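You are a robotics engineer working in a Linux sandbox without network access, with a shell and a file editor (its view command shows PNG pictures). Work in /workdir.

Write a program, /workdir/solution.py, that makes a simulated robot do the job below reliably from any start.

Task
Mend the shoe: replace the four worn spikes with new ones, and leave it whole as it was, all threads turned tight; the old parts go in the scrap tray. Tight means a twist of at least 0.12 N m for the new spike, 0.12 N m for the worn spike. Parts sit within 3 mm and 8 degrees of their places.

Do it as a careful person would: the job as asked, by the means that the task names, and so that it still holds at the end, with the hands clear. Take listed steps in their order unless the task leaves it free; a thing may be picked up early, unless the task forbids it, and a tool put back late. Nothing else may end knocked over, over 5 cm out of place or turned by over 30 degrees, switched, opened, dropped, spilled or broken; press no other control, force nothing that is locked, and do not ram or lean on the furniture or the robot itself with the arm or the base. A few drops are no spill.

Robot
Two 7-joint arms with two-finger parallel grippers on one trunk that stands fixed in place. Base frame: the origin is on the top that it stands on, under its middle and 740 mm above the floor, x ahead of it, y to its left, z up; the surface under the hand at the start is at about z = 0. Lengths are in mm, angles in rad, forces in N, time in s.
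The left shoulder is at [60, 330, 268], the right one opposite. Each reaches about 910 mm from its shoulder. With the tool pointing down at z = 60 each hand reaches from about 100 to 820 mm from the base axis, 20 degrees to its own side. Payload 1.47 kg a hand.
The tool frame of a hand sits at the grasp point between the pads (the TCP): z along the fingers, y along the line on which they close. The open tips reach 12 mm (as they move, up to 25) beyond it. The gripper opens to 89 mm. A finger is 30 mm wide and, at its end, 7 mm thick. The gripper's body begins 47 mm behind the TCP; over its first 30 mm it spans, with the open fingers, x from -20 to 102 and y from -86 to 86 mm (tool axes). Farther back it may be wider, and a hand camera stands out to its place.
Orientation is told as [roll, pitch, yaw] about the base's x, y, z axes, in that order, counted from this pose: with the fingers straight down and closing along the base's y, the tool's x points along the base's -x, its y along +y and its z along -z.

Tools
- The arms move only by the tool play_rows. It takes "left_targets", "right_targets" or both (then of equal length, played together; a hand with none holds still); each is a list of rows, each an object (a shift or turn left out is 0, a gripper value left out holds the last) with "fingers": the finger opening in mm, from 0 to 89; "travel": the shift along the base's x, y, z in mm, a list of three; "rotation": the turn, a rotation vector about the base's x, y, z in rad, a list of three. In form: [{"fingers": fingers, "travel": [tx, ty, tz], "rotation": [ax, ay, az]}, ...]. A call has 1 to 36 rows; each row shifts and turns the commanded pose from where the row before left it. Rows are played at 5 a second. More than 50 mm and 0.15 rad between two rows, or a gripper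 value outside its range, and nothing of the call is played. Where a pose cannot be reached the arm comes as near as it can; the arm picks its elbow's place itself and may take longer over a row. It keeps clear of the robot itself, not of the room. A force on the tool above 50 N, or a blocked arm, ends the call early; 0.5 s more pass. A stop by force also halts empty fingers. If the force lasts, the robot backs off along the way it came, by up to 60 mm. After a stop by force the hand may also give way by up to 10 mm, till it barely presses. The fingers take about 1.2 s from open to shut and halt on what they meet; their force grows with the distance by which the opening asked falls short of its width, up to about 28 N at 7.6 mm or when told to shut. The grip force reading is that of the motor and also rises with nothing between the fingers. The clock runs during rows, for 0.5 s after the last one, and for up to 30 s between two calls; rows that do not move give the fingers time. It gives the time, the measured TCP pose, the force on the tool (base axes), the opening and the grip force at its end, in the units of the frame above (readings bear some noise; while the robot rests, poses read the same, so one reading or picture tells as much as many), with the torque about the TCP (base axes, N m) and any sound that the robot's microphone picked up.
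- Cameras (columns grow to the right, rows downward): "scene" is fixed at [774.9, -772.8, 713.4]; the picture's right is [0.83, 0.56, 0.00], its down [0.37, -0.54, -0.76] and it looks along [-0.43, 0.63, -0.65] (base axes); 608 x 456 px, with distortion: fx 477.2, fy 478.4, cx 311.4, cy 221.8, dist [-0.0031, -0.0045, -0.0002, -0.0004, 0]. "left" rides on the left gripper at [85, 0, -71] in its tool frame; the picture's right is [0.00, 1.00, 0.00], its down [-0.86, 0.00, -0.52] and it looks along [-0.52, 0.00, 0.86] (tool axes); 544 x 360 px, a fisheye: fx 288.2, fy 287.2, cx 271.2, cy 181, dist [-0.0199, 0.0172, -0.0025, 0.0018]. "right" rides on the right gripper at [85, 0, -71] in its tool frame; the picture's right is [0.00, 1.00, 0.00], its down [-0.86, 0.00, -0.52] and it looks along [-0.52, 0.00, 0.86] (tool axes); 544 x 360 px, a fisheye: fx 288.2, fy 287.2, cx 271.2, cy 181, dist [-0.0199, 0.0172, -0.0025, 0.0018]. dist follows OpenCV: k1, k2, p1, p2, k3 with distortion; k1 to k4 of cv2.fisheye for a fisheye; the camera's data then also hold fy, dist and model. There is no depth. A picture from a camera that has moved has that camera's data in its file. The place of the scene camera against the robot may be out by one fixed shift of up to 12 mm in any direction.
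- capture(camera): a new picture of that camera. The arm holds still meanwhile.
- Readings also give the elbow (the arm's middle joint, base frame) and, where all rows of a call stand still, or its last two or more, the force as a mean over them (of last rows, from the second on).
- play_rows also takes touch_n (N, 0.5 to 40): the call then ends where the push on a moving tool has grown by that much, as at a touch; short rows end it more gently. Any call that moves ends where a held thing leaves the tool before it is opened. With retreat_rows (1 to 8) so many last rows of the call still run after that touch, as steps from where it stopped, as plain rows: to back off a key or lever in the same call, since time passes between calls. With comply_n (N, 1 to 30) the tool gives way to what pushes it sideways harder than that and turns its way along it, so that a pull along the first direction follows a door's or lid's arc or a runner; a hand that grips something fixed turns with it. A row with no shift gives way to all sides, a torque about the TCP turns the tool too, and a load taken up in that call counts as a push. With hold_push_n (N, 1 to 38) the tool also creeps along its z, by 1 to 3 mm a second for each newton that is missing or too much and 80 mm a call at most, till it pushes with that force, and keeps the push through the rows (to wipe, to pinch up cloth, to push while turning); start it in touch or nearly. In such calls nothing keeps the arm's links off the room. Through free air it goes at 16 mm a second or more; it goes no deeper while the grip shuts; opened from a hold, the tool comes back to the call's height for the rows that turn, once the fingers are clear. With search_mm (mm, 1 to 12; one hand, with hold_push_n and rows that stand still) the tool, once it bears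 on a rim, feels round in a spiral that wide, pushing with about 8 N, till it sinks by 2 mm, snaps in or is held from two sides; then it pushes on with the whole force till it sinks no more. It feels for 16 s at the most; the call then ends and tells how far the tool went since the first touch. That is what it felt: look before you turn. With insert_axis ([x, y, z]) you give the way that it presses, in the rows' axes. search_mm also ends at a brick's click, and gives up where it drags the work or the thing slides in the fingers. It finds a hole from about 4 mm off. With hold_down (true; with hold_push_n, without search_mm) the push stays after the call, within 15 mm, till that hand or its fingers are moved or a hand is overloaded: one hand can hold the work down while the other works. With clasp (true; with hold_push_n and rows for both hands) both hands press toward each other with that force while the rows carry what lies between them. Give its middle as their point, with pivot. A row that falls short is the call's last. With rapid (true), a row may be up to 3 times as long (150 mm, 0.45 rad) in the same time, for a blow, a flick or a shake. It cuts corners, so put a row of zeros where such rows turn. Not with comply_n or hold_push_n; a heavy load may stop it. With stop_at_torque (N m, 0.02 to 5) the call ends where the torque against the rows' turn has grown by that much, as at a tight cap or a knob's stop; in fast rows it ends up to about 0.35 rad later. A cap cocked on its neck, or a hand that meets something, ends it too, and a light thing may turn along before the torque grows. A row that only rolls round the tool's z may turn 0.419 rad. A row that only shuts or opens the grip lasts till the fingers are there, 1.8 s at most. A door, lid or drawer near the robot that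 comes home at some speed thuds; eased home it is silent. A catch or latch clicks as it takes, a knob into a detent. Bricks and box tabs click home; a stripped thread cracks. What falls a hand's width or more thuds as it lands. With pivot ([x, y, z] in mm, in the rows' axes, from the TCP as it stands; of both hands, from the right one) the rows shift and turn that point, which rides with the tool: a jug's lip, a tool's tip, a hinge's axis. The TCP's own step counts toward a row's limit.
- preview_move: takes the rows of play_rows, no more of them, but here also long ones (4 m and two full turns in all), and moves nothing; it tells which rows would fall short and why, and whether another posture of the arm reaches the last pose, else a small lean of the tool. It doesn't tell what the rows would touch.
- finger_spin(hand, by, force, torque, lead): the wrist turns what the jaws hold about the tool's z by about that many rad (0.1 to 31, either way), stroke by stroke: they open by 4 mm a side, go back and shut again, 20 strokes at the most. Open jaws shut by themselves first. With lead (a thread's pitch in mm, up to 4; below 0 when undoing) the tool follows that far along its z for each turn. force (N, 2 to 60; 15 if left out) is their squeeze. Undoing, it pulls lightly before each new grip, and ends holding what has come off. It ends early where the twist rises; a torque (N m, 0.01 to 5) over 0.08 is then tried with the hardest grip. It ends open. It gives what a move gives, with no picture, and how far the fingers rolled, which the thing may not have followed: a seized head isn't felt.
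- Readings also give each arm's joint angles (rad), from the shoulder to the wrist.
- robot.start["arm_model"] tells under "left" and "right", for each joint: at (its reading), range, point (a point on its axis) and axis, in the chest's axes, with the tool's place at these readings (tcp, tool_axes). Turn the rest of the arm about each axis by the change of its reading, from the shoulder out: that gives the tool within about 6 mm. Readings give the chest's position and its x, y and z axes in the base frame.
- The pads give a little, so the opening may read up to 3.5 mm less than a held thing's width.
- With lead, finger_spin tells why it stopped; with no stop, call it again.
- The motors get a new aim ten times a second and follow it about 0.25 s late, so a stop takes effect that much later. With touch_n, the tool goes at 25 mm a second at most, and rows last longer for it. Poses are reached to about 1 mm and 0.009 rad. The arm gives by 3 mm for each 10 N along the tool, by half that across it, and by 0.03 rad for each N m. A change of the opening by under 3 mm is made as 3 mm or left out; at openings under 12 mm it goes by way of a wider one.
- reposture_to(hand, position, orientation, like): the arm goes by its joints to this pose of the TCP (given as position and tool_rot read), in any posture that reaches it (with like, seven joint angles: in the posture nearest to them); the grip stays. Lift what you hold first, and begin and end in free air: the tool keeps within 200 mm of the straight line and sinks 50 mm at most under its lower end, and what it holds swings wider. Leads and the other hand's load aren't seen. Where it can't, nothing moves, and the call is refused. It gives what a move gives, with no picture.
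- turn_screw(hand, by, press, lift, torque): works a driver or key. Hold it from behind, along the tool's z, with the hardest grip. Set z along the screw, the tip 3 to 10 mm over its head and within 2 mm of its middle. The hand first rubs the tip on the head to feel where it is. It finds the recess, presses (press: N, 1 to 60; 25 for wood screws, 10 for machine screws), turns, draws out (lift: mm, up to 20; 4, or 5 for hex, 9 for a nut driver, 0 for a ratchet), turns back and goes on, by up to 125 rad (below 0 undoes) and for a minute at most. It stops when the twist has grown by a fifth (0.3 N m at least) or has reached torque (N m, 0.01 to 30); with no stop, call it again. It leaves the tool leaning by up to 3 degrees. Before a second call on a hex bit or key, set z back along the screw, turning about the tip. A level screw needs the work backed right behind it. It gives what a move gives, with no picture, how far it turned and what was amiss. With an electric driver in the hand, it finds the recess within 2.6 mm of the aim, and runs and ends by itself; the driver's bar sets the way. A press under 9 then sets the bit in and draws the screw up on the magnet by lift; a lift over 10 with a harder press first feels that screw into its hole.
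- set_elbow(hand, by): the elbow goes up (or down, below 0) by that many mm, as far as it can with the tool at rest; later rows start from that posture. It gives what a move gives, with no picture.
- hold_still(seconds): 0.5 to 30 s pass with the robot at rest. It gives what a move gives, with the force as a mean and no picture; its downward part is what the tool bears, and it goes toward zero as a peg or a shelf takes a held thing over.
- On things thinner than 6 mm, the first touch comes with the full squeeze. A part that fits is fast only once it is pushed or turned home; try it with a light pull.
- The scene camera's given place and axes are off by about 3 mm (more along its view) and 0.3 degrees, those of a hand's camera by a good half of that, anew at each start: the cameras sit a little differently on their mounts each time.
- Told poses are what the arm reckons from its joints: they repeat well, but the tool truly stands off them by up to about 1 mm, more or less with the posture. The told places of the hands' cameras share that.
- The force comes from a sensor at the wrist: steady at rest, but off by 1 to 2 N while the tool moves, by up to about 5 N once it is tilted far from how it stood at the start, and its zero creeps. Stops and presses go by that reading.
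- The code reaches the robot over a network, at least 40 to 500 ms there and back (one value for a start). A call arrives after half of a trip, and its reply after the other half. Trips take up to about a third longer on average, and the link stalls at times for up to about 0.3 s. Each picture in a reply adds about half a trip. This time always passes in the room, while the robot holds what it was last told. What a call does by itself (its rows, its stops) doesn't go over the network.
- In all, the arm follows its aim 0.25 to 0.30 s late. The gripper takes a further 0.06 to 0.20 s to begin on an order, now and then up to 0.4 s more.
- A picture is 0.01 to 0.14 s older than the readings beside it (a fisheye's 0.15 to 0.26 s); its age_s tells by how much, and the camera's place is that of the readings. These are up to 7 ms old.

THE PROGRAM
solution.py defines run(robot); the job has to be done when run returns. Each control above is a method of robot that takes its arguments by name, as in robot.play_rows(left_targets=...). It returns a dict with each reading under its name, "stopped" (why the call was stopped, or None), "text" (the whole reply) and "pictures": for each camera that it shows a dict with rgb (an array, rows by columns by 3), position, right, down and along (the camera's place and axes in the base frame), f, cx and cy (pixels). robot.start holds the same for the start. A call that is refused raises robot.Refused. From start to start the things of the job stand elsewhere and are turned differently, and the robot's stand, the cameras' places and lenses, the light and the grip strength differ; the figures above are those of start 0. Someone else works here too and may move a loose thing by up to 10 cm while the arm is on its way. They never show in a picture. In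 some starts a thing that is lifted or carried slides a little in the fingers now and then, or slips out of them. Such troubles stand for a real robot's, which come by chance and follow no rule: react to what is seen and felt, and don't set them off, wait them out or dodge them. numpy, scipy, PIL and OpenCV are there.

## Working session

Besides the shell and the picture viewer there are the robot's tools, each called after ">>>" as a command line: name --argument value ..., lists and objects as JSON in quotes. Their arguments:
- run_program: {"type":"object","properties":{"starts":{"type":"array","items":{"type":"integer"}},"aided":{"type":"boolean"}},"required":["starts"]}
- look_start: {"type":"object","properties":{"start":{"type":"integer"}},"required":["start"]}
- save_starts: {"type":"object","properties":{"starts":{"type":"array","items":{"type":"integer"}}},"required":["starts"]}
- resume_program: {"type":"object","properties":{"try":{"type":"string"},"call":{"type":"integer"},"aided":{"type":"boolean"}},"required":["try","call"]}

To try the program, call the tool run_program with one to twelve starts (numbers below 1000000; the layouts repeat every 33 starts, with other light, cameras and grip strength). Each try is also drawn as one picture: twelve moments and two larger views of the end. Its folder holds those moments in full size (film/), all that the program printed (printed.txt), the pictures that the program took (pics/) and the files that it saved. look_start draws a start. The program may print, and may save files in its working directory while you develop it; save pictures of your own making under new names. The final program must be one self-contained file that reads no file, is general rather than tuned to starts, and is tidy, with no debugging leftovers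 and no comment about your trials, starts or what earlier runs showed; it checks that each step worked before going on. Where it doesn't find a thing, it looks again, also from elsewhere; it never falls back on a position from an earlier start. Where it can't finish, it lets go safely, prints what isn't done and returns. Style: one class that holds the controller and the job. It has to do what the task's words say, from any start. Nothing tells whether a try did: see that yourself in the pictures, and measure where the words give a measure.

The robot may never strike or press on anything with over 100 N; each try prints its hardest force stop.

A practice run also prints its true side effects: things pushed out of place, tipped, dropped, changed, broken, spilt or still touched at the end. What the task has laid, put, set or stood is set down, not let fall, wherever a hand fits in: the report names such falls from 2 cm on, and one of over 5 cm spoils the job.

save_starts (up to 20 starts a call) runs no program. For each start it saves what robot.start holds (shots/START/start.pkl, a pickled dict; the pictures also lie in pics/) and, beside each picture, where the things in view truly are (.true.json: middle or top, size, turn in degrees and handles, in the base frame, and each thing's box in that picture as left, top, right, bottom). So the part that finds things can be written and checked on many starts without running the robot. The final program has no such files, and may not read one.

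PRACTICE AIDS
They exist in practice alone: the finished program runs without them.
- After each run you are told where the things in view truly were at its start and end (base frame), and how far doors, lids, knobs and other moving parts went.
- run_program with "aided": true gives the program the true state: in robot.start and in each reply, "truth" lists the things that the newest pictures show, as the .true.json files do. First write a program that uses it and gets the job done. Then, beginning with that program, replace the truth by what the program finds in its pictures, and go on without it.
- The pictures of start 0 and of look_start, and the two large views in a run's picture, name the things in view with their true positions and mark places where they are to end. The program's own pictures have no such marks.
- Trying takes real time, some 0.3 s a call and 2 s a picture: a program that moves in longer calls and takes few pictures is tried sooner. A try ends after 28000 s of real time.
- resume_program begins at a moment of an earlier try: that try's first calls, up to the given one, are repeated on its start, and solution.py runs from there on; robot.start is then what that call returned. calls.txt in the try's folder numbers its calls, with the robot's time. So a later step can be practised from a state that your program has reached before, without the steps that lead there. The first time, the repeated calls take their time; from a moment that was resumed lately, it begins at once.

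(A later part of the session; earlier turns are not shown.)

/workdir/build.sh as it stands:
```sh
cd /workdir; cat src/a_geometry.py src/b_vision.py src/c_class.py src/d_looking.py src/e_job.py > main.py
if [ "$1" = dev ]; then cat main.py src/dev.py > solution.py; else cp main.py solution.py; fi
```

```bash
cd /workdir && cat src/e_job.py
```

```text
    # ------------------------------------------------------------------------------------------ handling

    def fetch(self, kind, hands):
        """Find a loose spike and pick it up; one that lies on the sole comes first, as it is in the way."""
        self.search(lambda: self.loose[kind], f"a loose {kind} spike")
        here = self.tool()[:3, 3] if self.last_place is None else self.last_place
        misses = lambda point: sum(distance(point, place) < 30 for place in self.missed)
        later = lambda point: 600 * (self.floors(point)[0] == TRAY_FLOOR) + (10 * point[2] if point[2] < SOLE else -900)
        near = min(self.loose[kind], key=lambda point: 400 * misses(point) + later(point) + distance(point, here))
        self.missed.append(near)
        views = [self.look_at(near, hands={hand: price / 2 for hand, price in hands.items()})]
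        spike = self.locate(kind, near, views)
        while len(views) < 3 and (spike.misfit > 0.13 or len(views) < 2 and tilt(spike.pose) > 0.2):
            views.append(self.look_at(spike.pose[:3, 3], unlike=views))
            spike = self.locate(kind, spike.pose[:3, 3], views)
        for socket in self.sockets("empty"):
            if distance(spike.pose[:3, 3], self.socket_at(socket)) < 8 and tilt(spike.pose) < 0.3:
                self.state[socket] = "worn" if kind == "worn" else "amiss"  # it fell in, and the thread may hold it
                return self.forget(kind, spike.pose[:3, 3])
        for _ in range(3):
            if spike.misfit > 0.35:
                self.forget(kind, spike.pose[:3, 3])
                raise RuntimeError("what lies there doesn't look like a spike")
            self.target = spike.pose[:3, 3]
            plans = self.plan(grips(kind, spike.pose, spike.floor), hands)
            if not plans or misses(near) % 3 == 0:
                return self.shove(kind, spike)
            plan = self.go(plans)
            self.move(self.backed(plan.pose, HOVER))
            views = views[-2:] + [self.look()]
            before, spike = spike.pose, self.locate(kind, spike.pose[:3, 3], views)
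            grip = shifted(plan.pose, spike.pose[:3, 3] - before[:3, 3])
            agreed = distance(spike.pose[:3, 3], before[:3, 3]) < 6 and distance(spike.pose[:3, 2], before[:3, 2]) < 0.3
            if agreed and spike.misfit < 0.35 and self.hand_spare(grip[None])[0] > -8:
                self.pick_up(kind, spike.pose, grip)
                self.missed.pop()
                return
            self.withdraw()
        raise RuntimeError("the views of the spike don't agree")

    def forget(self, kind, place):
        self.loose[kind] = [point for point in self.loose[kind] if distance(point, place) > 10]

    def pick_up(self, kind, spike, grip):
        self.move(self.backed(grip, 20), exact=True)
        if self.feel_toward(grip, 1.5, 5) and distance(self.tool()[:3, 3], grip[:3, 3]) > 1.5:
            raise RuntimeError("a finger met something beside the spike")
        self.shut()
        inside = np.linalg.inv(self.tool()) @ spike
        inside[1, 3] = 0
        self.held, self.last_place = Record(kind=kind, inside=inside), None
        self.forget(kind, spike[:3, 3])
        self.withdraw()
        if kind == "new":
            self.look_in_hand()

    def ways_out(self, spike):
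        """Shifts by which a spike can slide, for each of 24 directions, priced by the room to grip it afterwards."""
        centre, solids = spike.pose[:3, 3], self.solids()
        kerbs = solids[(solids[:, 7] > spike.floor + 1) & (solids[:, 6] < spike.floor + 15)]
        standing = pose_at((*centre[:2], spike.floor + STEM_END))
        poses = np.array([grip.pose for grip in grips("new", standing, spike.floor)])
        ways = [[] for _ in range(24)]
        for side, length in product(range(24), (20, 35, 50)):
            way = length * direction(side * np.pi / 12)
            track = np.linspace(centre, centre + way, 10)
            clear = np.min([outline_distance(track, kerb) for kerb in kerbs], axis=0)
            if (clear.min() > min(clear[0], SPIKE_RADIUS) - 3 and self.within_bench(track[-1]) > 40
                    and spike.floor in self.floors(track[-1])):
                share = np.clip(self.hand_spare(shifted(poses, way)) / 10 + 0.2, 0, 1).mean()
                ways[side].append((way, -2 * np.log(share + 0.001)))
        return ways

    def plan_shove(self, spike):
        ways = self.ways_out(spike)
        stands = stands_behind(np.append(spike.pose[:2, 3], spike.floor))
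        self.model_fingers(0)
        spare = self.hand_spare(np.array([stand.pose for stand in stands]))
        options = [Record(pose=shifted(stand.pose, 14 * UP), way=way, price=stand.price + price + abs(skew),
                          then=[shifted(stand.pose, share * way) for share in (0, 1 / 3, 2 / 3, 1)])
                   for stand, room in zip(stands, spare) if room >= 0
                   for skew in (0, 1, -1) for way, price in ways[(stand.side + skew) % 24]]
        options = sorted(options, key=lambda option: option.price)[:20000]
        if options:
            spare = self.hand_spare(np.array([option.then[-1] for option in options]))
            options = [option for option, room in zip(options, spare) if room >= 0]
        plans = self.plan(options, self.free_hands())
        self.model_fingers(OPEN)
        return plans

    def shove(self, kind, spike):
        """Where the open fingers have no room: bring the shut ones down behind a spike and push it into the open."""
        plans = self.choose_hand(self.plan_shove(spike))
        self.play([{"fingers": 0}])
        self.model_fingers(0)
        outside, plan = self.joints(self.hand), self.go(plans)
        entry, centre = self.tool(), spike.pose[:3, 3]
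        self.move(plan.pose, exact=True)
        self.feel_toward(plan.then[0], 9)
        self.play(self.rows_to(shifted(self.tool(), plan.way), 3), touch_n=12)
        self.forget(kind, centre)
        self.last_place = centre + plan.way / 2
        self.loose[kind].append(self.last_place)
        for pose in (shifted(self.tool(), 12 * UP), plan.pose, entry):
            self.move(pose)
        self.travel([outside])
        self.release()

    def plan_put_down(self, spots, floor):
        """Plans to set the held spike down, from 20 mm above, at one of the spots, each a point with its price."""
        options = []
        for price, pitch, height in put_downs(self.held.kind, self.held.inside)[:6]:
            for yaw in np.arange(12) * np.pi / 6:
                tool = tool_pose((0, 0, floor + height), yaw, pitch)
                ahead = (tool @ self.held.inside)[:3, 3]
                for spot, extra in spots:
                    down = shifted(tool, (spot - ahead) * (1, 1, 0))
                    options.append(Record(pose=shifted(down, 20 * UP), then=[down], price=price + extra))
        spare = self.hand_spare(np.array([option.then[0] for option in options]))
        return self.plan([option for option, room in zip(options, spare) if room >= 0], {self.hand: 0})

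    def put_down(self, plan, leeway=9):
        """Lower the held spike till it touches, at most leeway above the floor; let go, and draw back."""
        self.move(plan.pose)
        if not self.feel_toward(shifted(plan.then[0], -18 * UP), 21):
            raise RuntimeError("the spike met no floor")
        if self.tool()[2, 3] > plan.then[0][2, 3] + leeway:
            raise RuntimeError("something is in the way of the spike")
        self.last_place = (self.tool() @ self.held.inside)[:3, 3]
        if self.held.kind == "new":
            self.loose["new"].append(self.last_place)
        elif TRAY_FLOOR in self.floors(self.last_place):
            self.scrapped.append(self.last_place)
        self.release()
        self.move(plan.pose)
        self.withdraw()

    def set_aside(self, takers=HANDS):
        """Set the held spike on an open part of the bench, as upright as can be, to be gripped anew."""
        spots = carry(self.shoe, [(x, y, 0) for x in range(-500, 450, 35) for y in range(-300, 400, 35)])
        far = lambda solids: np.min([outline_distance(spots, solid) for solid in solids], axis=0)
        tall = np.concatenate([placed([*SHOE, *KEEP_OUT], self.shoe), STAND,
                               [(*arm.shoulder[:2], 0, 0, 0, 90, 0, 0) for arm in self.arms.values()]])
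        room = np.min([far(tall) - 100, 2 * (far(self.solids()) - 50), self.within_bench(spots) - 90], axis=0)
        stretch = lambda hand: np.abs(distance(spots[:, :2], self.arms[hand].shoulder[:2]) - 420)
        stretch = np.maximum(stretch(self.hand), np.min([stretch(hand) for hand in takers], axis=0))
        prices = crowding(room / 4) + (stretch / 170) ** 2 + distance(spots, self.tool()[:3, 3]) / 400
        best = [index for index in np.argsort(prices) if room[index] > 0][:10]
        self.put_down(self.go(self.plan_put_down([(spots[index], prices[index]) for index in best], 0)))

    def scrap(self):
        """Lay the held worn spike in the tray."""
        for _ in range(4):
            self.search(lambda: self.boxes["tray"] is not None, "the scrap tray")
            tray = self.boxes["tray"]
            spots = carry(tray, [(x, y, 0) for x in range(-54, 55, 18) for y in range(-32, 33, 16)])
            nearest = lambda spot: min([distance(spot[:2], other[:2]) for other in self.scrapped], default=99)
            plans = self.plan_put_down([(spot, max(0, 45 - nearest(spot)) / 4) for spot in spots], TRAY_FLOOR)
            if not plans:
                self.set_aside([hand for hand in HANDS if hand != self.hand])
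                raise RuntimeError("this hand can't get into the tray")
            plan = self.go(plans)
            self.look()
            now = self.boxes["tray"]
            stayed = now is not None and distance(now[:3, 3], tray[:3, 3]) < 12
            if stayed and self.hand_spare(plan.then[0][None])[0] > -4:
                self.put_down(plan, 14)
                self.look()
                return
        raise RuntimeError("the tray doesn't stay where it was seen")

    # ------------------------------------------------------------------------------------------ screwing

    def plan_at_socket(self, socket, sense, hands):
        """Plans to turn a spike in a socket: sense 1 undoes, -1 does up. Short strokes are the last resort."""
        place = self.socket_at(socket, SEATED + TIP - 0.5)
        poses = np.array([tool_pose(place, yaw) for yaw in np.arange(24) * np.pi / 12])

        def plans(sweep):
            angles = np.linspace(0, sweep, 8)[1:]
            stroke = [rolled(poses, angle) for angle in angles]
            stroke += [shifted(turned, 15 * UP) for turned in stroke[::-1]]
            return self.plan([Record(pose=pose, then=then, sweep=sweep, price=0)
                              for pose, then in zip(poses, np.swapaxes(stroke, 0, 1))], hands)

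        return plans(sense * STROKE) or plans(sense * STROKE / 2)

    def over_socket(self, socket, plan, height):
        """The plan's pose, brought over the socket as it was last seen."""
        return shifted(plan.pose, self.socket_at(socket, height) - plan.pose[:3, 3])

    def roll_back(self, pose):
        """Turn the tool back to where a stroke begins."""
        angle = wrapped(heading(pose) - heading(self.tool()))
        if abs(angle) > 0.1:
            self.twist(angle, 0.3)

    def straddle(self, socket, plan):
        """Lower the open fingers round a spike till they touch the sole; returns the pose in which to grip it."""
        self.move(self.over_socket(socket, plan, SOLE + TIP + 12), exact=True)
        touched = self.feel_toward(self.over_socket(socket, plan, SOLE + TIP - 7), 7.5)
        height = self.tool()[2, 3]
        if not touched or height > SOLE + TIP + 2.5:
            if self.state[socket] != "worn":
                self.doubt(socket)
            raise RuntimeError("the fingers didn't come down on the sole")
        return self.over_socket(socket, plan, height + 3.5)

    def grip_at(self, socket, home):
        self.roll_back(home)
        if distance(self.tool()[:3, 3], home[:3, 3]) > 1:
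            self.move(home, exact=True)
        try:
            self.shut()
        except RuntimeError:
            self.doubt(socket)
            raise

    def doubt(self, socket):
        """A spike isn't as it should be in its socket: count it as loose, so that it is looked at closely."""
        self.state[socket], self.last_place = "empty", self.socket_at(socket)

    def leave_socket(self, plan):
        """Lift the tool clear, and draw it back turned as it came."""
        self.move(shifted(self.tool(), 12 * UP))
        self.roll_back(plan.pose)
        self.withdraw()

    def lifts_off(self):
        """Pull lightly; tells whether the gripped spike came along. If not, the hand eases off and lets go."""
        height = self.tool()[2, 3]
        for rows in (3, 2, 2, 2):
            self.play([{"travel": [0, 0, 1.3]}] * rows)
            rise, force = self.tool()[2, 3] - height, np.array(self.readings[self.hand + "_force"])
            if rise > 2.2 and force[2] > -PULL and self.grip_width() > 17:
                return True
            if force[2] <= -PULL:
                break
        self.play([{"travel": (GIVE * force).tolist()}, {"fingers": OPEN}])
        return False

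    def unscrew(self, socket, kind):
        plan = self.go(self.plan_at_socket(socket, 1, dict.fromkeys(self.able[socket], 0)))
        self.look()
        home = self.straddle(socket, plan)
        for _ in range(int(7 * np.pi / plan.sweep)):
            self.grip_at(socket, home)
            self.twist(plan.sweep, 0.2)
            if self.lifts_off():
                self.state[socket] = "empty"
                self.held = Record(kind=kind, inside=pose_at((0, 0, TIP - BITE - 1), (np.pi, 0, 0)))
                return self.leave_socket(plan)
        raise RuntimeError("the spike doesn't come out")

    def insert(self, socket):
        """Start the held new spike in its thread, or set it down for a better grip."""
        if self.hand not in self.able[socket] or not upright_in(self.held.inside):
            return self.set_aside(self.able[socket])
        plan = self.go(self.plan_at_socket(socket, -1, {self.hand: 0}))
        for search in (0, 3, 5):
            self.move(self.over_socket(socket, plan, SOLE + self.held.inside[2, 3] + STEM_END + 14))
            self.look_in_hand()
            if not upright_in(self.held.inside):
                break
            if self.start_thread(socket, plan, search):
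                return self.tighten(socket, plan)
            self.move(shifted(self.tool(), 10 * UP))
            self.roll_back(plan.pose)
        self.withdraw()
        self.set_aside(self.able[socket])
        raise RuntimeError("the new spike didn't start in its thread")

    def start_thread(self, socket, plan, search):
        """Set the stem in the socket and give it a first turn; lets go if the spike then holds against a pull."""
        stem = carry(plan.pose @ self.held.inside, -STEM_END * UP)
        mouth = shifted(plan.pose, self.socket_at(socket, SOLE) - stem)
        self.move(shifted(mouth, 8 * UP), exact=True)
        if not self.feel_toward(shifted(mouth, -8 * UP), 11):
            return False
        spike, self.held = self.held, None  # from here on the thread may hold it, so a failure ends in letting go
        self.state[socket], self.turned[socket] = "started", 0
        if self.tool()[2, 3] < SOLE + TIP + 0.6:  # the fingertips touch, so the spike sits too deep between them
            spike.inside[2, 3] -= 4
        else:
            self.first_turn(socket, plan, search)
        if self.lifts_off():
            self.state[socket], self.held = "empty", spike
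        return self.state[socket] == "started"

    def first_turn(self, socket, plan, search):
        """Feel round that far for the socket, if at all, and turn the spike about its stem under a light push."""
        if search:
            self.play([{}] * 2, hold_push_n=8, search_mm=search)
        along_pads = self.tool()[:3, 0]
        aside = (self.socket_at(socket) - self.tool()[:3, 3]) * (1, 1, 0) @ along_pads
        self.play([{"travel": [0, 0, -1.5]}])
        self.twist(plan.sweep, 0.14, pivot=(along_pads * aside * (abs(aside) > 1.5)).tolist())
        self.turned[socket] -= plan.sweep

    def tighten(self, socket, plan=None):
        """Screw a started spike home: briskly till it is snug, then with a new grip slowly up to the full twist."""
        if plan is None:
            plan = self.go(self.plan_at_socket(socket, -1, dict.fromkeys(self.able[socket], 0)))
            self.look()
        else:
            self.move(shifted(self.tool(), 5 * UP))
            self.roll_back(plan.pose)
        home, snug, tight = self.straddle(socket, plan), False, False
        while not tight and self.turned[socket] < 7 * np.pi:
            self.grip_at(socket, home)
            begun = heading(self.tool())
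            if snug:
                tight, snug = self.twist(-0.9, 0.03, stop_at_torque=TIGHT), False
            else:
                snug = self.twist(plan.sweep, 0.14, stop_at_torque=SNUG)
            self.turned[socket] += wrapped(begun - heading(self.tool()))
            self.release()
        self.state[socket] = "tight" if tight and self.turned[socket] > LEAST_TURN else "amiss"
        self.leave_socket(plan)
        if self.state[socket] == "amiss":
            raise RuntimeError("the new spike jams early" if tight else "the new spike turns and doesn't get tight")

    # ------------------------------------------------------------------------------------------- the job

    def find_shoe(self):
        """Place the shoe by the pattern of its spikes; if it is hidden, turn the hands' cameras round."""
        views = [read_picture(camera, picture, np.eye(4)) for camera, picture in self.robot.start["pictures"].items()]
        for self.hand in HANDS * 4:
            score, shoe = max((match_sole(view) for view in views), key=lambda match: match[0])
            if score > 5.5:
                self.shoe = shoe
                for view in views:
                    self.study(view)
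                return
            arm = self.arms[self.hand]
            self.play([{"rotation": [0, 0, -np.copysign(0.2, arm.axes[6, 2] * arm.at[6])]}] * 5)
            views = [self.capture(self.hand), self.capture("scene")]
        raise RuntimeError("the shoe is nowhere to be seen")

    def inspect_sole(self, hands, least):
        """Look at the sole from several sides, till a spike has been seen in each socket that should hold one."""
        self.seen, views = {}, []
        filled = [socket for socket in range(len(SOCKETS)) if self.state.get(socket) != "empty"]
        while len(views) < 6:
            unseen = [socket for socket in filled if socket not in self.seen]
            if len(views) >= least and not unseen:
                break
            middle = np.mean([self.socket_at(socket) for socket in unseen or filled], axis=0)
            views.append(self.look_at(middle, unlike=views, ranges=(230, 280), hands=hands))

    def prepare(self):
        if self.shoe is None:
            self.find_shoe()
        for self.hand in HANDS:
            self.release()
            self.park()
        for socket in range(len(SOCKETS)):
            self.able[socket] = [hand for hand in HANDS
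                                 if all(self.plan_at_socket(socket, sense, {hand: 0}) for sense in (1, -1))]
        lead = max(HANDS, key=lambda hand: (sum(hand in hands for hands in self.able.values()),
                                            -abs(distance(self.socket_at(3)[:2], self.arms[hand].shoulder[:2]) - 430)))
        self.inspect_sole({lead: 0}, 3)
        if len(self.seen) < len(SOCKETS):
            raise RuntimeError("some of the shoe's spikes can't be made out")
        self.state = {socket: "worn" if kind == "worn" else "sound" for socket, kind in sorted(self.seen.items())}
        self.worn = self.sockets("worn")

    def strays(self):
        """How many worn spikes are out of the shoe, and neither in the hand nor known to be in the tray."""
        out = sum(self.state[socket] != "worn" for socket in self.worn)
        return max(0, out - len(self.scrapped) - bool(self.held and self.held.kind == "worn"))

    def recover_stray(self):
        self.search(lambda: self.loose["worn"] or not self.strays(), "a worn spike")
        if self.strays():
            self.fetch("worn", self.free_hands())

    def check(self):
        """Look over the tray and the sole, and take the hand clear."""
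        if self.boxes["tray"] is not None:
            self.look_at(self.boxes["tray"][:3, 3], ranges=(270, 340))
        self.inspect_sole(self.free_hands(), 1)
        self.park()
        self.checked = True

    def steps(self):
        """What can be done now, most urgent first: (name, action, how often it may be tried)."""
        if not self.state:
            yield "getting ready", self.prepare, 3
        elif self.held and self.held.kind == "worn":
            yield f"laying worn spike {len(self.scrapped) + 1} in the tray", self.scrap, 8
        elif self.held:
            for socket in self.sockets("empty"):
                yield f"starting a new spike in socket {socket + 1}", partial(self.insert, socket), 14
        else:
            for socket in self.sockets("started"):
                yield f"tightening the spike in socket {socket + 1}", partial(self.tighten, socket), 4
            for socket in self.sockets("amiss"):
                yield f"taking the new spike out of socket {socket + 1}", partial(self.unscrew, socket, "new"), 3
            if self.strays():
                yield f"finding worn spike {len(self.scrapped) + 1}", self.recover_stray, 6
            for socket in self.sockets("empty"):
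                hands = {hand: 2.5 * (hand not in self.able[socket]) for hand in HANDS}
                yield f"fetching a new spike for socket {socket + 1}", partial(self.fetch, "new", hands), 16
            for socket in self.sockets("worn"):
                yield f"unscrewing the worn spike in socket {socket + 1}", partial(self.unscrew, socket, "worn"), 4
        if self.held:
            yield "setting the spike down", self.set_aside, 6
        elif self.state and not self.checked:
            yield "checking the work", self.check, 4

    def attempt(self, name, action):
        print(f"{name.capitalize()}.")
        self.variety = min(0.05 + 0.6 * self.failures[name] + 0.2 * max(0, self.tries[name] - 3), 2)
        self.tries[name] += 1
        self.checked = False
        try:
            action()
        except self.troubles as trouble:
            print(f"  That failed: {trouble}.")
            self.failures[name] += 1
            self.back_off()
        self.target = None

    def back_off(self):
        """After a failure: let go of what is fast, draw back, and see how things stand."""
        for _ in range(2 if self.shoe is not None else 0):
            try:
                if not self.held:
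                    self.release()
                self.withdraw()
                self.look("scene")
                self.look()
                return
            except self.troubles as trouble:
                print(f"  While backing off: {trouble}.")

    def report(self):
        left = [f"socket {socket + 1} {lack}" for state, lack in UNFINISHED.items() for socket in self.sockets(state)]
        left += [f"no new spike is seen in socket {socket + 1}" for socket in self.sockets("tight")
                 if self.seen.get(socket) != "new"]
        left += [f"{self.strays()} worn spike(s) not seen in the tray"] if self.strays() else []
        left += [] if self.state else ["the shoe was not inspected"]
        print("Not done: " + "; ".join(left) + "." if left else
              f"Done: {len(self.worn)} spikes replaced and tight, the worn ones are in the tray.")

    def work(self):
        while step := next((step for step in self.steps() if self.tries[step[0]] < step[2]), None):
            self.attempt(*step[:2])
        self.report()


def run(robot):
    Cobbler(robot).work()
```

```bash
cd /workdir && cat src/dev.py | head -80; cat lg.sh; sh build.sh dev; wc -l solution.py
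```

```text
# ---- development wrapper ----
import pickle, traceback, inspect
np.set_printoptions(precision=2, suppress=True, linewidth=200)
LOG = open("log.txt", "w")
def log(*a): print(*a, file=LOG, flush=True)

class Tap:
    def __init__(s, robot):
        s.robot, s.start, s.Refused, s.n, s.pics = robot, robot.start, robot.Refused, 0, 0
        s.f = open("replies.pkl", "wb"); pickle.dump(dict(robot.start), s.f); s.truth = robot.start.get("truth"); s.time = 0
    def __getattr__(s, name):
        def call(**kw):
            s.n += 1
            who = ">".join([f.function for f in inspect.stack(0)[1:6] if f.function not in ("play", "attempt", "work", "wrapped_")][::-1][-3:])
            try:
                o = getattr(s.robot, name)(**kw)
            except s.Refused as e:
                log(s.n, who, name, "REFUSED", e); pickle.dump(("refused", str(e), kw), s.f); s.f.flush(); raise
            pickle.dump((name, kw, dict(o)), s.f); s.f.flush()
            if name == "capture":
                s.truth = o.get("truth"); log(s.n, who, "capture", kw["camera"]); return o
            h = kw.get("hand") or ("left" if "left_targets" in kw else "right")
            rows = kw.get(h + "_targets")
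            what = "" if rows is None else "%dx%s" % (len(rows), {k: np.round(v, 2).tolist() for k, v in rows[0].items() if np.any(np.abs(v) > 0.004) or k == "fingers"})
            extra = [l for l in o["text"].split("\n") if l and not l.startswith(("left_", "right_", "chest", "time", "right joints", "left joints", "truth"))]
            s.time = o["time"]
            log(s.n, who, h[0], what, {k: v for k, v in kw.items() if k not in ("hand", "position", "orientation", "like", h + "_targets")} or "",
                "t", o["time"], "p", o[h + "_position"], "r", o[h + "_tool_rot"], "F", o[h + "_force"], "Tz", o[h + "_torque"][2], "w", o[h + "_grip_width"],
                ("q %s" % o[h + "_joint angles"]) if rows is None else "", [e[:160] for e in extra] or "")
            return o
        return call

def near_truth(c, name, p):
    T = [t for t in (c.robot.truth or []) if t["name"] == name] if not isinstance(c.robot.truth, dict) else [t for t in c.robot.truth["things"] if t["name"] == name]
    if not T: return ""
    t = min(T, key=lambda t: distance(t["centre"], p))
    return "truth %s tilt %s err %s" % (t["centre"], t.get("tilt"), np.array(p) - t["centre"])

def after(name, fn):
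    old = getattr(Cobbler, name)
    def wrapped_(c, *a, **k):
        r = old(c, *a, **k); fn(c, r, *a); return r
    setattr(Cobbler, name, wrapped_)

after("study", lambda c, r, v: log("   shoe", c.shoe[:2, 3], "%.2f" % np.degrees(heading(c.shoe)), "".join((c.seen.get(k) or "-")[0] for k in range(8)), len(c.sightings),
      "tray", None if c.boxes["tray"] is None else (c.boxes["tray"][:2, 3], round(np.degrees(heading(c.boxes["tray"])))), "block", None if c.boxes["block"] is None else c.boxes["block"][:2, 3],
      "new", [p.round().tolist() for p in c.loose["new"]], "worn", [p.round().tolist() for p in c.loose["worn"]], "scr", len(c.scrapped)))
after("locate", lambda c, r, kind, near, views: log("   locate", len(views), r.pose[:3, 3], "tilt %.0f misfit %.3f floor %s" % (np.degrees(tilt(r.pose)), r.misfit, r.floor), near_truth(c, kind + " spike", r.pose[:3, 3])))
after("look_in_hand", lambda c, r: log("   inside", c.held.inside[:3, 3], "axis", c.held.inside[:3, 2], near_truth(c, "new spike", (c.tool() @ c.held.inside)[:3, 3])))
_attempt = Cobbler.attempt
def attempt(c, name, action):
    log("==", name); n = c.failures[name]; _attempt(c, name, action)
    if c.failures[name] > n: log("== FAILED")
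Cobbler.attempt = attempt
_print = print
def print(*a, **k):
    if k: return _print(*a, **k)
    _print(*a, file=LOG, flush=True)
    if not str(a[0]).endswith(tuple("%d." % i for i in range(9)) + ("tray.", "ready.", "sole.")) or str(a[0]).startswith(("Done", "Not", " ")): _print(*a)

def run(robot):
    tap = Tap(robot)
    try:
        Cobbler(tap).work()
    except Exception:
        traceback.print_exc(); log(traceback.format_exc())
    _print("sim time", tap.time, "calls", tap.n, "cpu %.0f" % time.process_time())
# lg.sh run from to : compact log
sed -n "$2,$3p" runs/$1/log.txt | grep -v -E "^(Fetching|Starting|Laying|Unscrewing|Getting|Tight)" | sed -E 's/shoe .* new \[/new [/; s/ worn \[\] scr [0-9]//; s/travel><genexpr>>swing/sw/; s/look>capture capture/LOOK/; s/; the commanded pose.*//; s/\.0([],])/\1/g; s/ Tz [-0-9.]+//; s/stopped in row ([0-9]+) .... ?t? hand.: /STOP \1 /; s/the force on the tool changed by as much as was asked/touch/; s/ r \[[^]]*\]//' | cut -c1-${4:-210}
1805 solution.py
```

>>> run_program --starts '[121,46,53,59]' --aided true

```text
start 121: the program ran to its end; ended at 1145 s after 492 calls; force stops 0; side effects: none; picture: runs/033_start121/film.png
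truly, at the start (base frame, mm): new spike middle [89.0, -163.0, 7.0], turned -53.0 degrees; new spike middle [217.0, 130.0, 141.0], turned -90.0 degrees; new spike middle [162.0, 78.0, 141.0], turned -90.0 degrees; new spike middle [69.0, 122.0, 7.0], turned 14.0 degrees; new spike middle [167.0, -22.0, 141.0], turned -90.0 degrees; new spike middle [218.0, -22.0, 141.0], turned -90.0 degrees; new spike middle [272.0, -314.0, 11.0], turned -50.0 degrees; worn spike middle [186.0, 176.0, 140.0], turned -90.0 degrees; worn spike middle [158.0, 130.0, 140.0], turned -90.0 degrees; worn spike middle [218.0, 78.0, 140.0], turned -90.0 degrees; worn spike middle [193.0, -72.0, 140.0], turned -90.0 degrees; scrap top [218.0, 247.0, 4.0], turned 38.0 degrees; scrap tray middle [218.0, 247.0, 15.0], turned 38.0 degrees
truly, at the end (base frame, mm): new spike middle [126.0, -34.0, 7.0], turned 85.0 degrees; new spike middle [218.0, 78.0, 141.0], turned -47.0 degrees; new spike middle [217.0, 130.0, 141.0], turned -90.0 degrees; new spike middle [162.0, 78.0, 141.0], turned -90.0 degrees; new spike middle [193.0, -72.0, 141.0], turned 6.0 degrees; new spike middle [167.0, -22.0, 141.0], turned -90.0 degrees; new spike middle [218.0, -22.0, 141.0], turned -90.0 degrees; new spike middle [158.0, 130.0, 141.0], turned -5.0 degrees; worn spike middle [266.0, 244.0, 10.0], turned 166.0 degrees; worn spike middle [223.0, 234.0, 10.0], turned 12.0 degrees; worn spike middle [197.0, 272.0, 10.0], turned 166.0 degrees; worn spike middle [247.0, 274.0, 10.0], turned -75.0 degrees; scrap top [219.0, 248.0, 4.0], turned 38.0 degrees
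  That failed: there is no free way for the arm.
  That failed: there is no free way for the arm.
  That failed: no hand can get there.
  That failed: there is no free way for the arm.
  That failed: there is no free way for the arm.
  That failed: no hand can get there.
  That failed: no hand can get there.
  That failed: no hand can get there.
  That failed: no hand can get there.
  That failed: no hand can get there.
  That failed: no hand can get there.
  That failed: no hand can get there.
  That failed: no hand can get there.
  That failed: no hand can get there.
  That failed: no hand can get there.
  That failed: no hand can get there.
Checking the work.
Not done: socket 8 is empty.
sim time 1144.5 calls 492 cpu 188

start 46: the program ran to its end; ended at 742 s after 353 calls; force stops 0; side effects: none; picture: runs/033_start46/film.png
truly, at the start (base frame, mm): new spike middle [144.0, 78.0, 7.0], turned -168.0 degrees; new spike middle [262.0, -73.0, 7.0], turned 4.0 degrees; new spike middle [267.0, 380.0, 141.0], turned -90.0 degrees; new spike middle [212.0, 328.0, 141.0], turned -90.0 degrees; new spike middle [123.0, 0.0, 7.0], turned -100.0 degrees; new spike middle [217.0, 228.0, 141.0], turned -90.0 degrees; new spike middle [268.0, 228.0, 141.0], turned -90.0 degrees; new spike middle [302.0, 161.0, 7.0], turned -84.0 degrees; worn spike middle [236.0, 426.0, 140.0], turned -90.0 degrees; worn spike middle [208.0, 380.0, 140.0], turned -90.0 degrees; worn spike middle [268.0, 328.0, 140.0], turned -90.0 degrees; worn spike middle [243.0, 178.0, 140.0], turned -90.0 degrees; scrap top [224.0, 520.0, 4.0], turned -88.0 degrees; spike block middle [314.0, 85.0, 8.0], turned -88.0 degrees
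truly, at the end (base frame, mm): new spike middle [243.0, 178.0, 141.0], turned -160.0 degrees; new spike middle [236.0, 426.0, 141.0], turned 117.0 degrees; new spike middle [267.0, 380.0, 141.0], turned -90.0 degrees; new spike middle [212.0, 328.0, 141.0], turned -90.0 degrees; new spike middle [268.0, 328.0, 141.0], turned -3.0 degrees; new spike middle [217.0, 228.0, 141.0], turned -90.0 degrees; new spike middle [268.0, 228.0, 141.0], turned -90.0 degrees; new spike middle [208.0, 380.0, 141.0], turned 9.0 degrees; worn spike middle [257.0, 522.0, 10.0], turned -120.0 degrees; worn spike middle [192.0, 537.0, 10.0], turned 165.0 degrees; worn spike middle [209.0, 499.0, 10.0], turned -164.0 degrees; worn spike middle [223.0, 545.0, 10.0], turned -90.0 degrees; scrap top [224.0, 520.0, 4.0], turned -88.0 degrees; duct tape middle [640.0, -250.0, 24.0], turned -90.0 degrees
Checking the work.
Done: 4 spikes replaced and tight, the worn ones are in the tray.
sim time 742.1 calls 353 cpu 41

start 53: the program ran to its end; ended at 929 s after 428 calls; force stops 0; side effects: none; picture: runs/033_start53/film.png
truly, at the start (base frame, mm): new spike middle [230.0, 62.0, 7.0], turned 5.0 degrees; new spike middle [-38.0, 165.0, 7.0], turned -151.0 degrees; new spike middle [387.0, 292.0, 141.0], turned -135.0 degrees; new spike middle [311.0, 294.0, 141.0], turned -135.0 degrees; new spike middle [301.0, 134.0, 7.0], turned 175.0 degrees; new spike middle [244.0, 220.0, 141.0], turned -135.0 degrees; new spike middle [280.0, 184.0, 141.0], turned -135.0 degrees; new spike middle [374.0, 223.0, 7.0], turned -175.0 degrees; worn spike middle [397.0, 347.0, 140.0], turned -135.0 degrees; worn spike middle [345.0, 334.0, 140.0], turned -135.0 degrees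; worn spike middle [351.0, 255.0, 140.0], turned -135.0 degrees; worn spike middle [227.0, 166.0, 140.0], turned -135.0 degrees; scrap top [502.0, 446.0, 4.0], turned -135.0 degrees
truly, at the end (base frame, mm): new spike middle [345.0, 334.0, 141.0], turned 58.0 degrees; new spike middle [397.0, 347.0, 141.0], turned 159.0 degrees; new spike middle [387.0, 292.0, 141.0], turned -135.0 degrees; new spike middle [311.0, 294.0, 141.0], turned -135.0 degrees; new spike middle [351.0, 255.0, 141.0], turned -25.0 degrees; new spike middle [244.0, 220.0, 141.0], turned -135.0 degrees; new spike middle [280.0, 184.0, 141.0], turned -135.0 degrees; new spike middle [227.0, 166.0, 141.0], turned -141.0 degrees; worn spike middle [451.0, 444.0, 10.0], turned -165.0 degrees; worn spike middle [551.0, 448.0, 10.0], turned -60.0 degrees; worn spike middle [515.0, 486.0, 10.0], turned -31.0 degrees; worn spike middle [503.0, 441.0, 10.0], turned 105.0 degrees; scrap top [503.0, 446.0, 4.0], turned -135.0 degrees
Checking the work.
Done: 4 spikes replaced and tight, the worn ones are in the tray.
sim time 928.6 calls 428 cpu 110

start 59: the program ran to its end; ended at 853 s after 392 calls; force stops 0; side effects: none; picture: runs/033_start59/film.png
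truly, at the start (base frame, mm): new spike middle [73.0, -184.0, 7.0], turned 81.0 degrees; new spike middle [296.0, -250.0, 7.0], turned 30.0 degrees; new spike middle [217.0, 30.0, 141.0], turned -90.0 degrees; new spike middle [162.0, -22.0, 141.0], turned -90.0 degrees; new spike middle [275.0, -361.0, 7.0], turned 172.0 degrees; new spike middle [167.0, -122.0, 141.0], turned -90.0 degrees; new spike middle [218.0, -122.0, 141.0], turned -90.0 degrees; new spike middle [148.0, -209.0, 7.0], turned 98.0 degrees; worn spike middle [186.0, 76.0, 140.0], turned -90.0 degrees; worn spike middle [158.0, 30.0, 140.0], turned -90.0 degrees; worn spike middle [218.0, -22.0, 140.0], turned -90.0 degrees; worn spike middle [193.0, -172.0, 140.0], turned -90.0 degrees; scrap top [188.0, 165.0, 4.0], turned -132.0 degrees; spike block middle [190.0, -305.0, 8.0], turned -90.0 degrees
truly, at the end (base frame, mm): new spike middle [193.0, -172.0, 141.0], turned 151.0 degrees; new spike middle [218.0, -22.0, 141.0], turned 54.0 degrees; new spike middle [217.0, 30.0, 141.0], turned -90.0 degrees; new spike middle [162.0, -22.0, 141.0], turned -90.0 degrees; new spike middle [158.0, 30.0, 141.0], turned 180.0 degrees; new spike middle [167.0, -122.0, 141.0], turned -90.0 degrees; new spike middle [218.0, -122.0, 141.0], turned -90.0 degrees; new spike middle [186.0, 76.0, 141.0], turned 158.0 degrees; worn spike middle [139.0, 160.0, 10.0], turned 75.0 degrees; worn spike middle [175.0, 152.0, 10.0], turned -45.0 degrees; worn spike middle [173.0, 203.0, 10.0], turned 91.0 degrees; worn spike middle [223.0, 176.0, 10.0], turned -45.0 degrees; scrap top [188.0, 165.0, 4.0], turned -131.0 degrees; mug middle [480.0, 870.0, 48.0], turned -50.0 degrees
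Checking the work.
Done: 4 spikes replaced and tight, the worn ones are in the tray.
sim time 853.1 calls 392 cpu 63
```

```bash
cd /workdir && sh build.sh && grep -n -E "^==|failed|REFUSED" runs/033_start121/log.txt | cut -c1-220 | head -90
```

```text
1:== getting ready
25:== unscrewing the worn spike in socket 1
57:== laying worn spike 1 in the tray
70:== fetching a new spike for socket 1
90:== starting a new spike in socket 1
127:== unscrewing the worn spike in socket 5
154:== laying worn spike 2 in the tray
166:== fetching a new spike for socket 5
183:  That failed: there is no free way for the arm.
189:== FAILED
190:== fetching a new spike for socket 5
216:== starting a new spike in socket 5
225:== fetching a new spike for socket 5
244:== starting a new spike in socket 5
279:== unscrewing the worn spike in socket 6
311:== laying worn spike 3 in the tray
327:== fetching a new spike for socket 6
359:== starting a new spike in socket 6
367:== fetching a new spike for socket 6
385:== starting a new spike in socket 6
419:== unscrewing the worn spike in socket 8
445:== laying worn spike 4 in the tray
448:348 <genexpr>>swing>reposture reposture_to REFUSED it found no way there; nothing moved
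449:349 <genexpr>>swing>reposture reposture_to REFUSED it found no way there; nothing moved
461:== fetching a new spike for socket 8
477:  That failed: there is no free way for the arm.
483:== FAILED
484:== fetching a new spike for socket 8
493:  That failed: no hand can get there.
499:== FAILED
500:== fetching a new spike for socket 8
507:  That failed: there is no free way for the arm.
513:== FAILED
514:== fetching a new spike for socket 8
530:  That failed: there is no free way for the arm.
536:== FAILED
537:== fetching a new spike for socket 8
564:== fetching a new spike for socket 8
572:  That failed: no hand can get there.
578:== FAILED
579:== fetching a new spike for socket 8
585:  That failed: no hand can get there.
591:== FAILED
592:== fetching a new spike for socket 8
598:  That failed: no hand can get there.
604:== FAILED
605:== fetching a new spike for socket 8
611:  That failed: no hand can get there.
617:== FAILED
618:== fetching a new spike for socket 8
624:  That failed: no hand can get there.
630:== FAILED
631:== fetching a new spike for socket 8
637:  That failed: no hand can get there.
643:== FAILED
644:== fetching a new spike for socket 8
650:  That failed: no hand can get there.
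656:== FAILED
657:== fetching a new spike for socket 8
663:  That failed: no hand can get there.
669:== FAILED
670:== fetching a new spike for socket 8
677:  That failed: no hand can get there.
683:== FAILED
684:== fetching a new spike for socket 8
691:  That failed: no hand can get there.
697:== FAILED
698:== fetching a new spike for socket 8
704:  That failed: no hand can get there.
710:== FAILED
711:== checking the work
```

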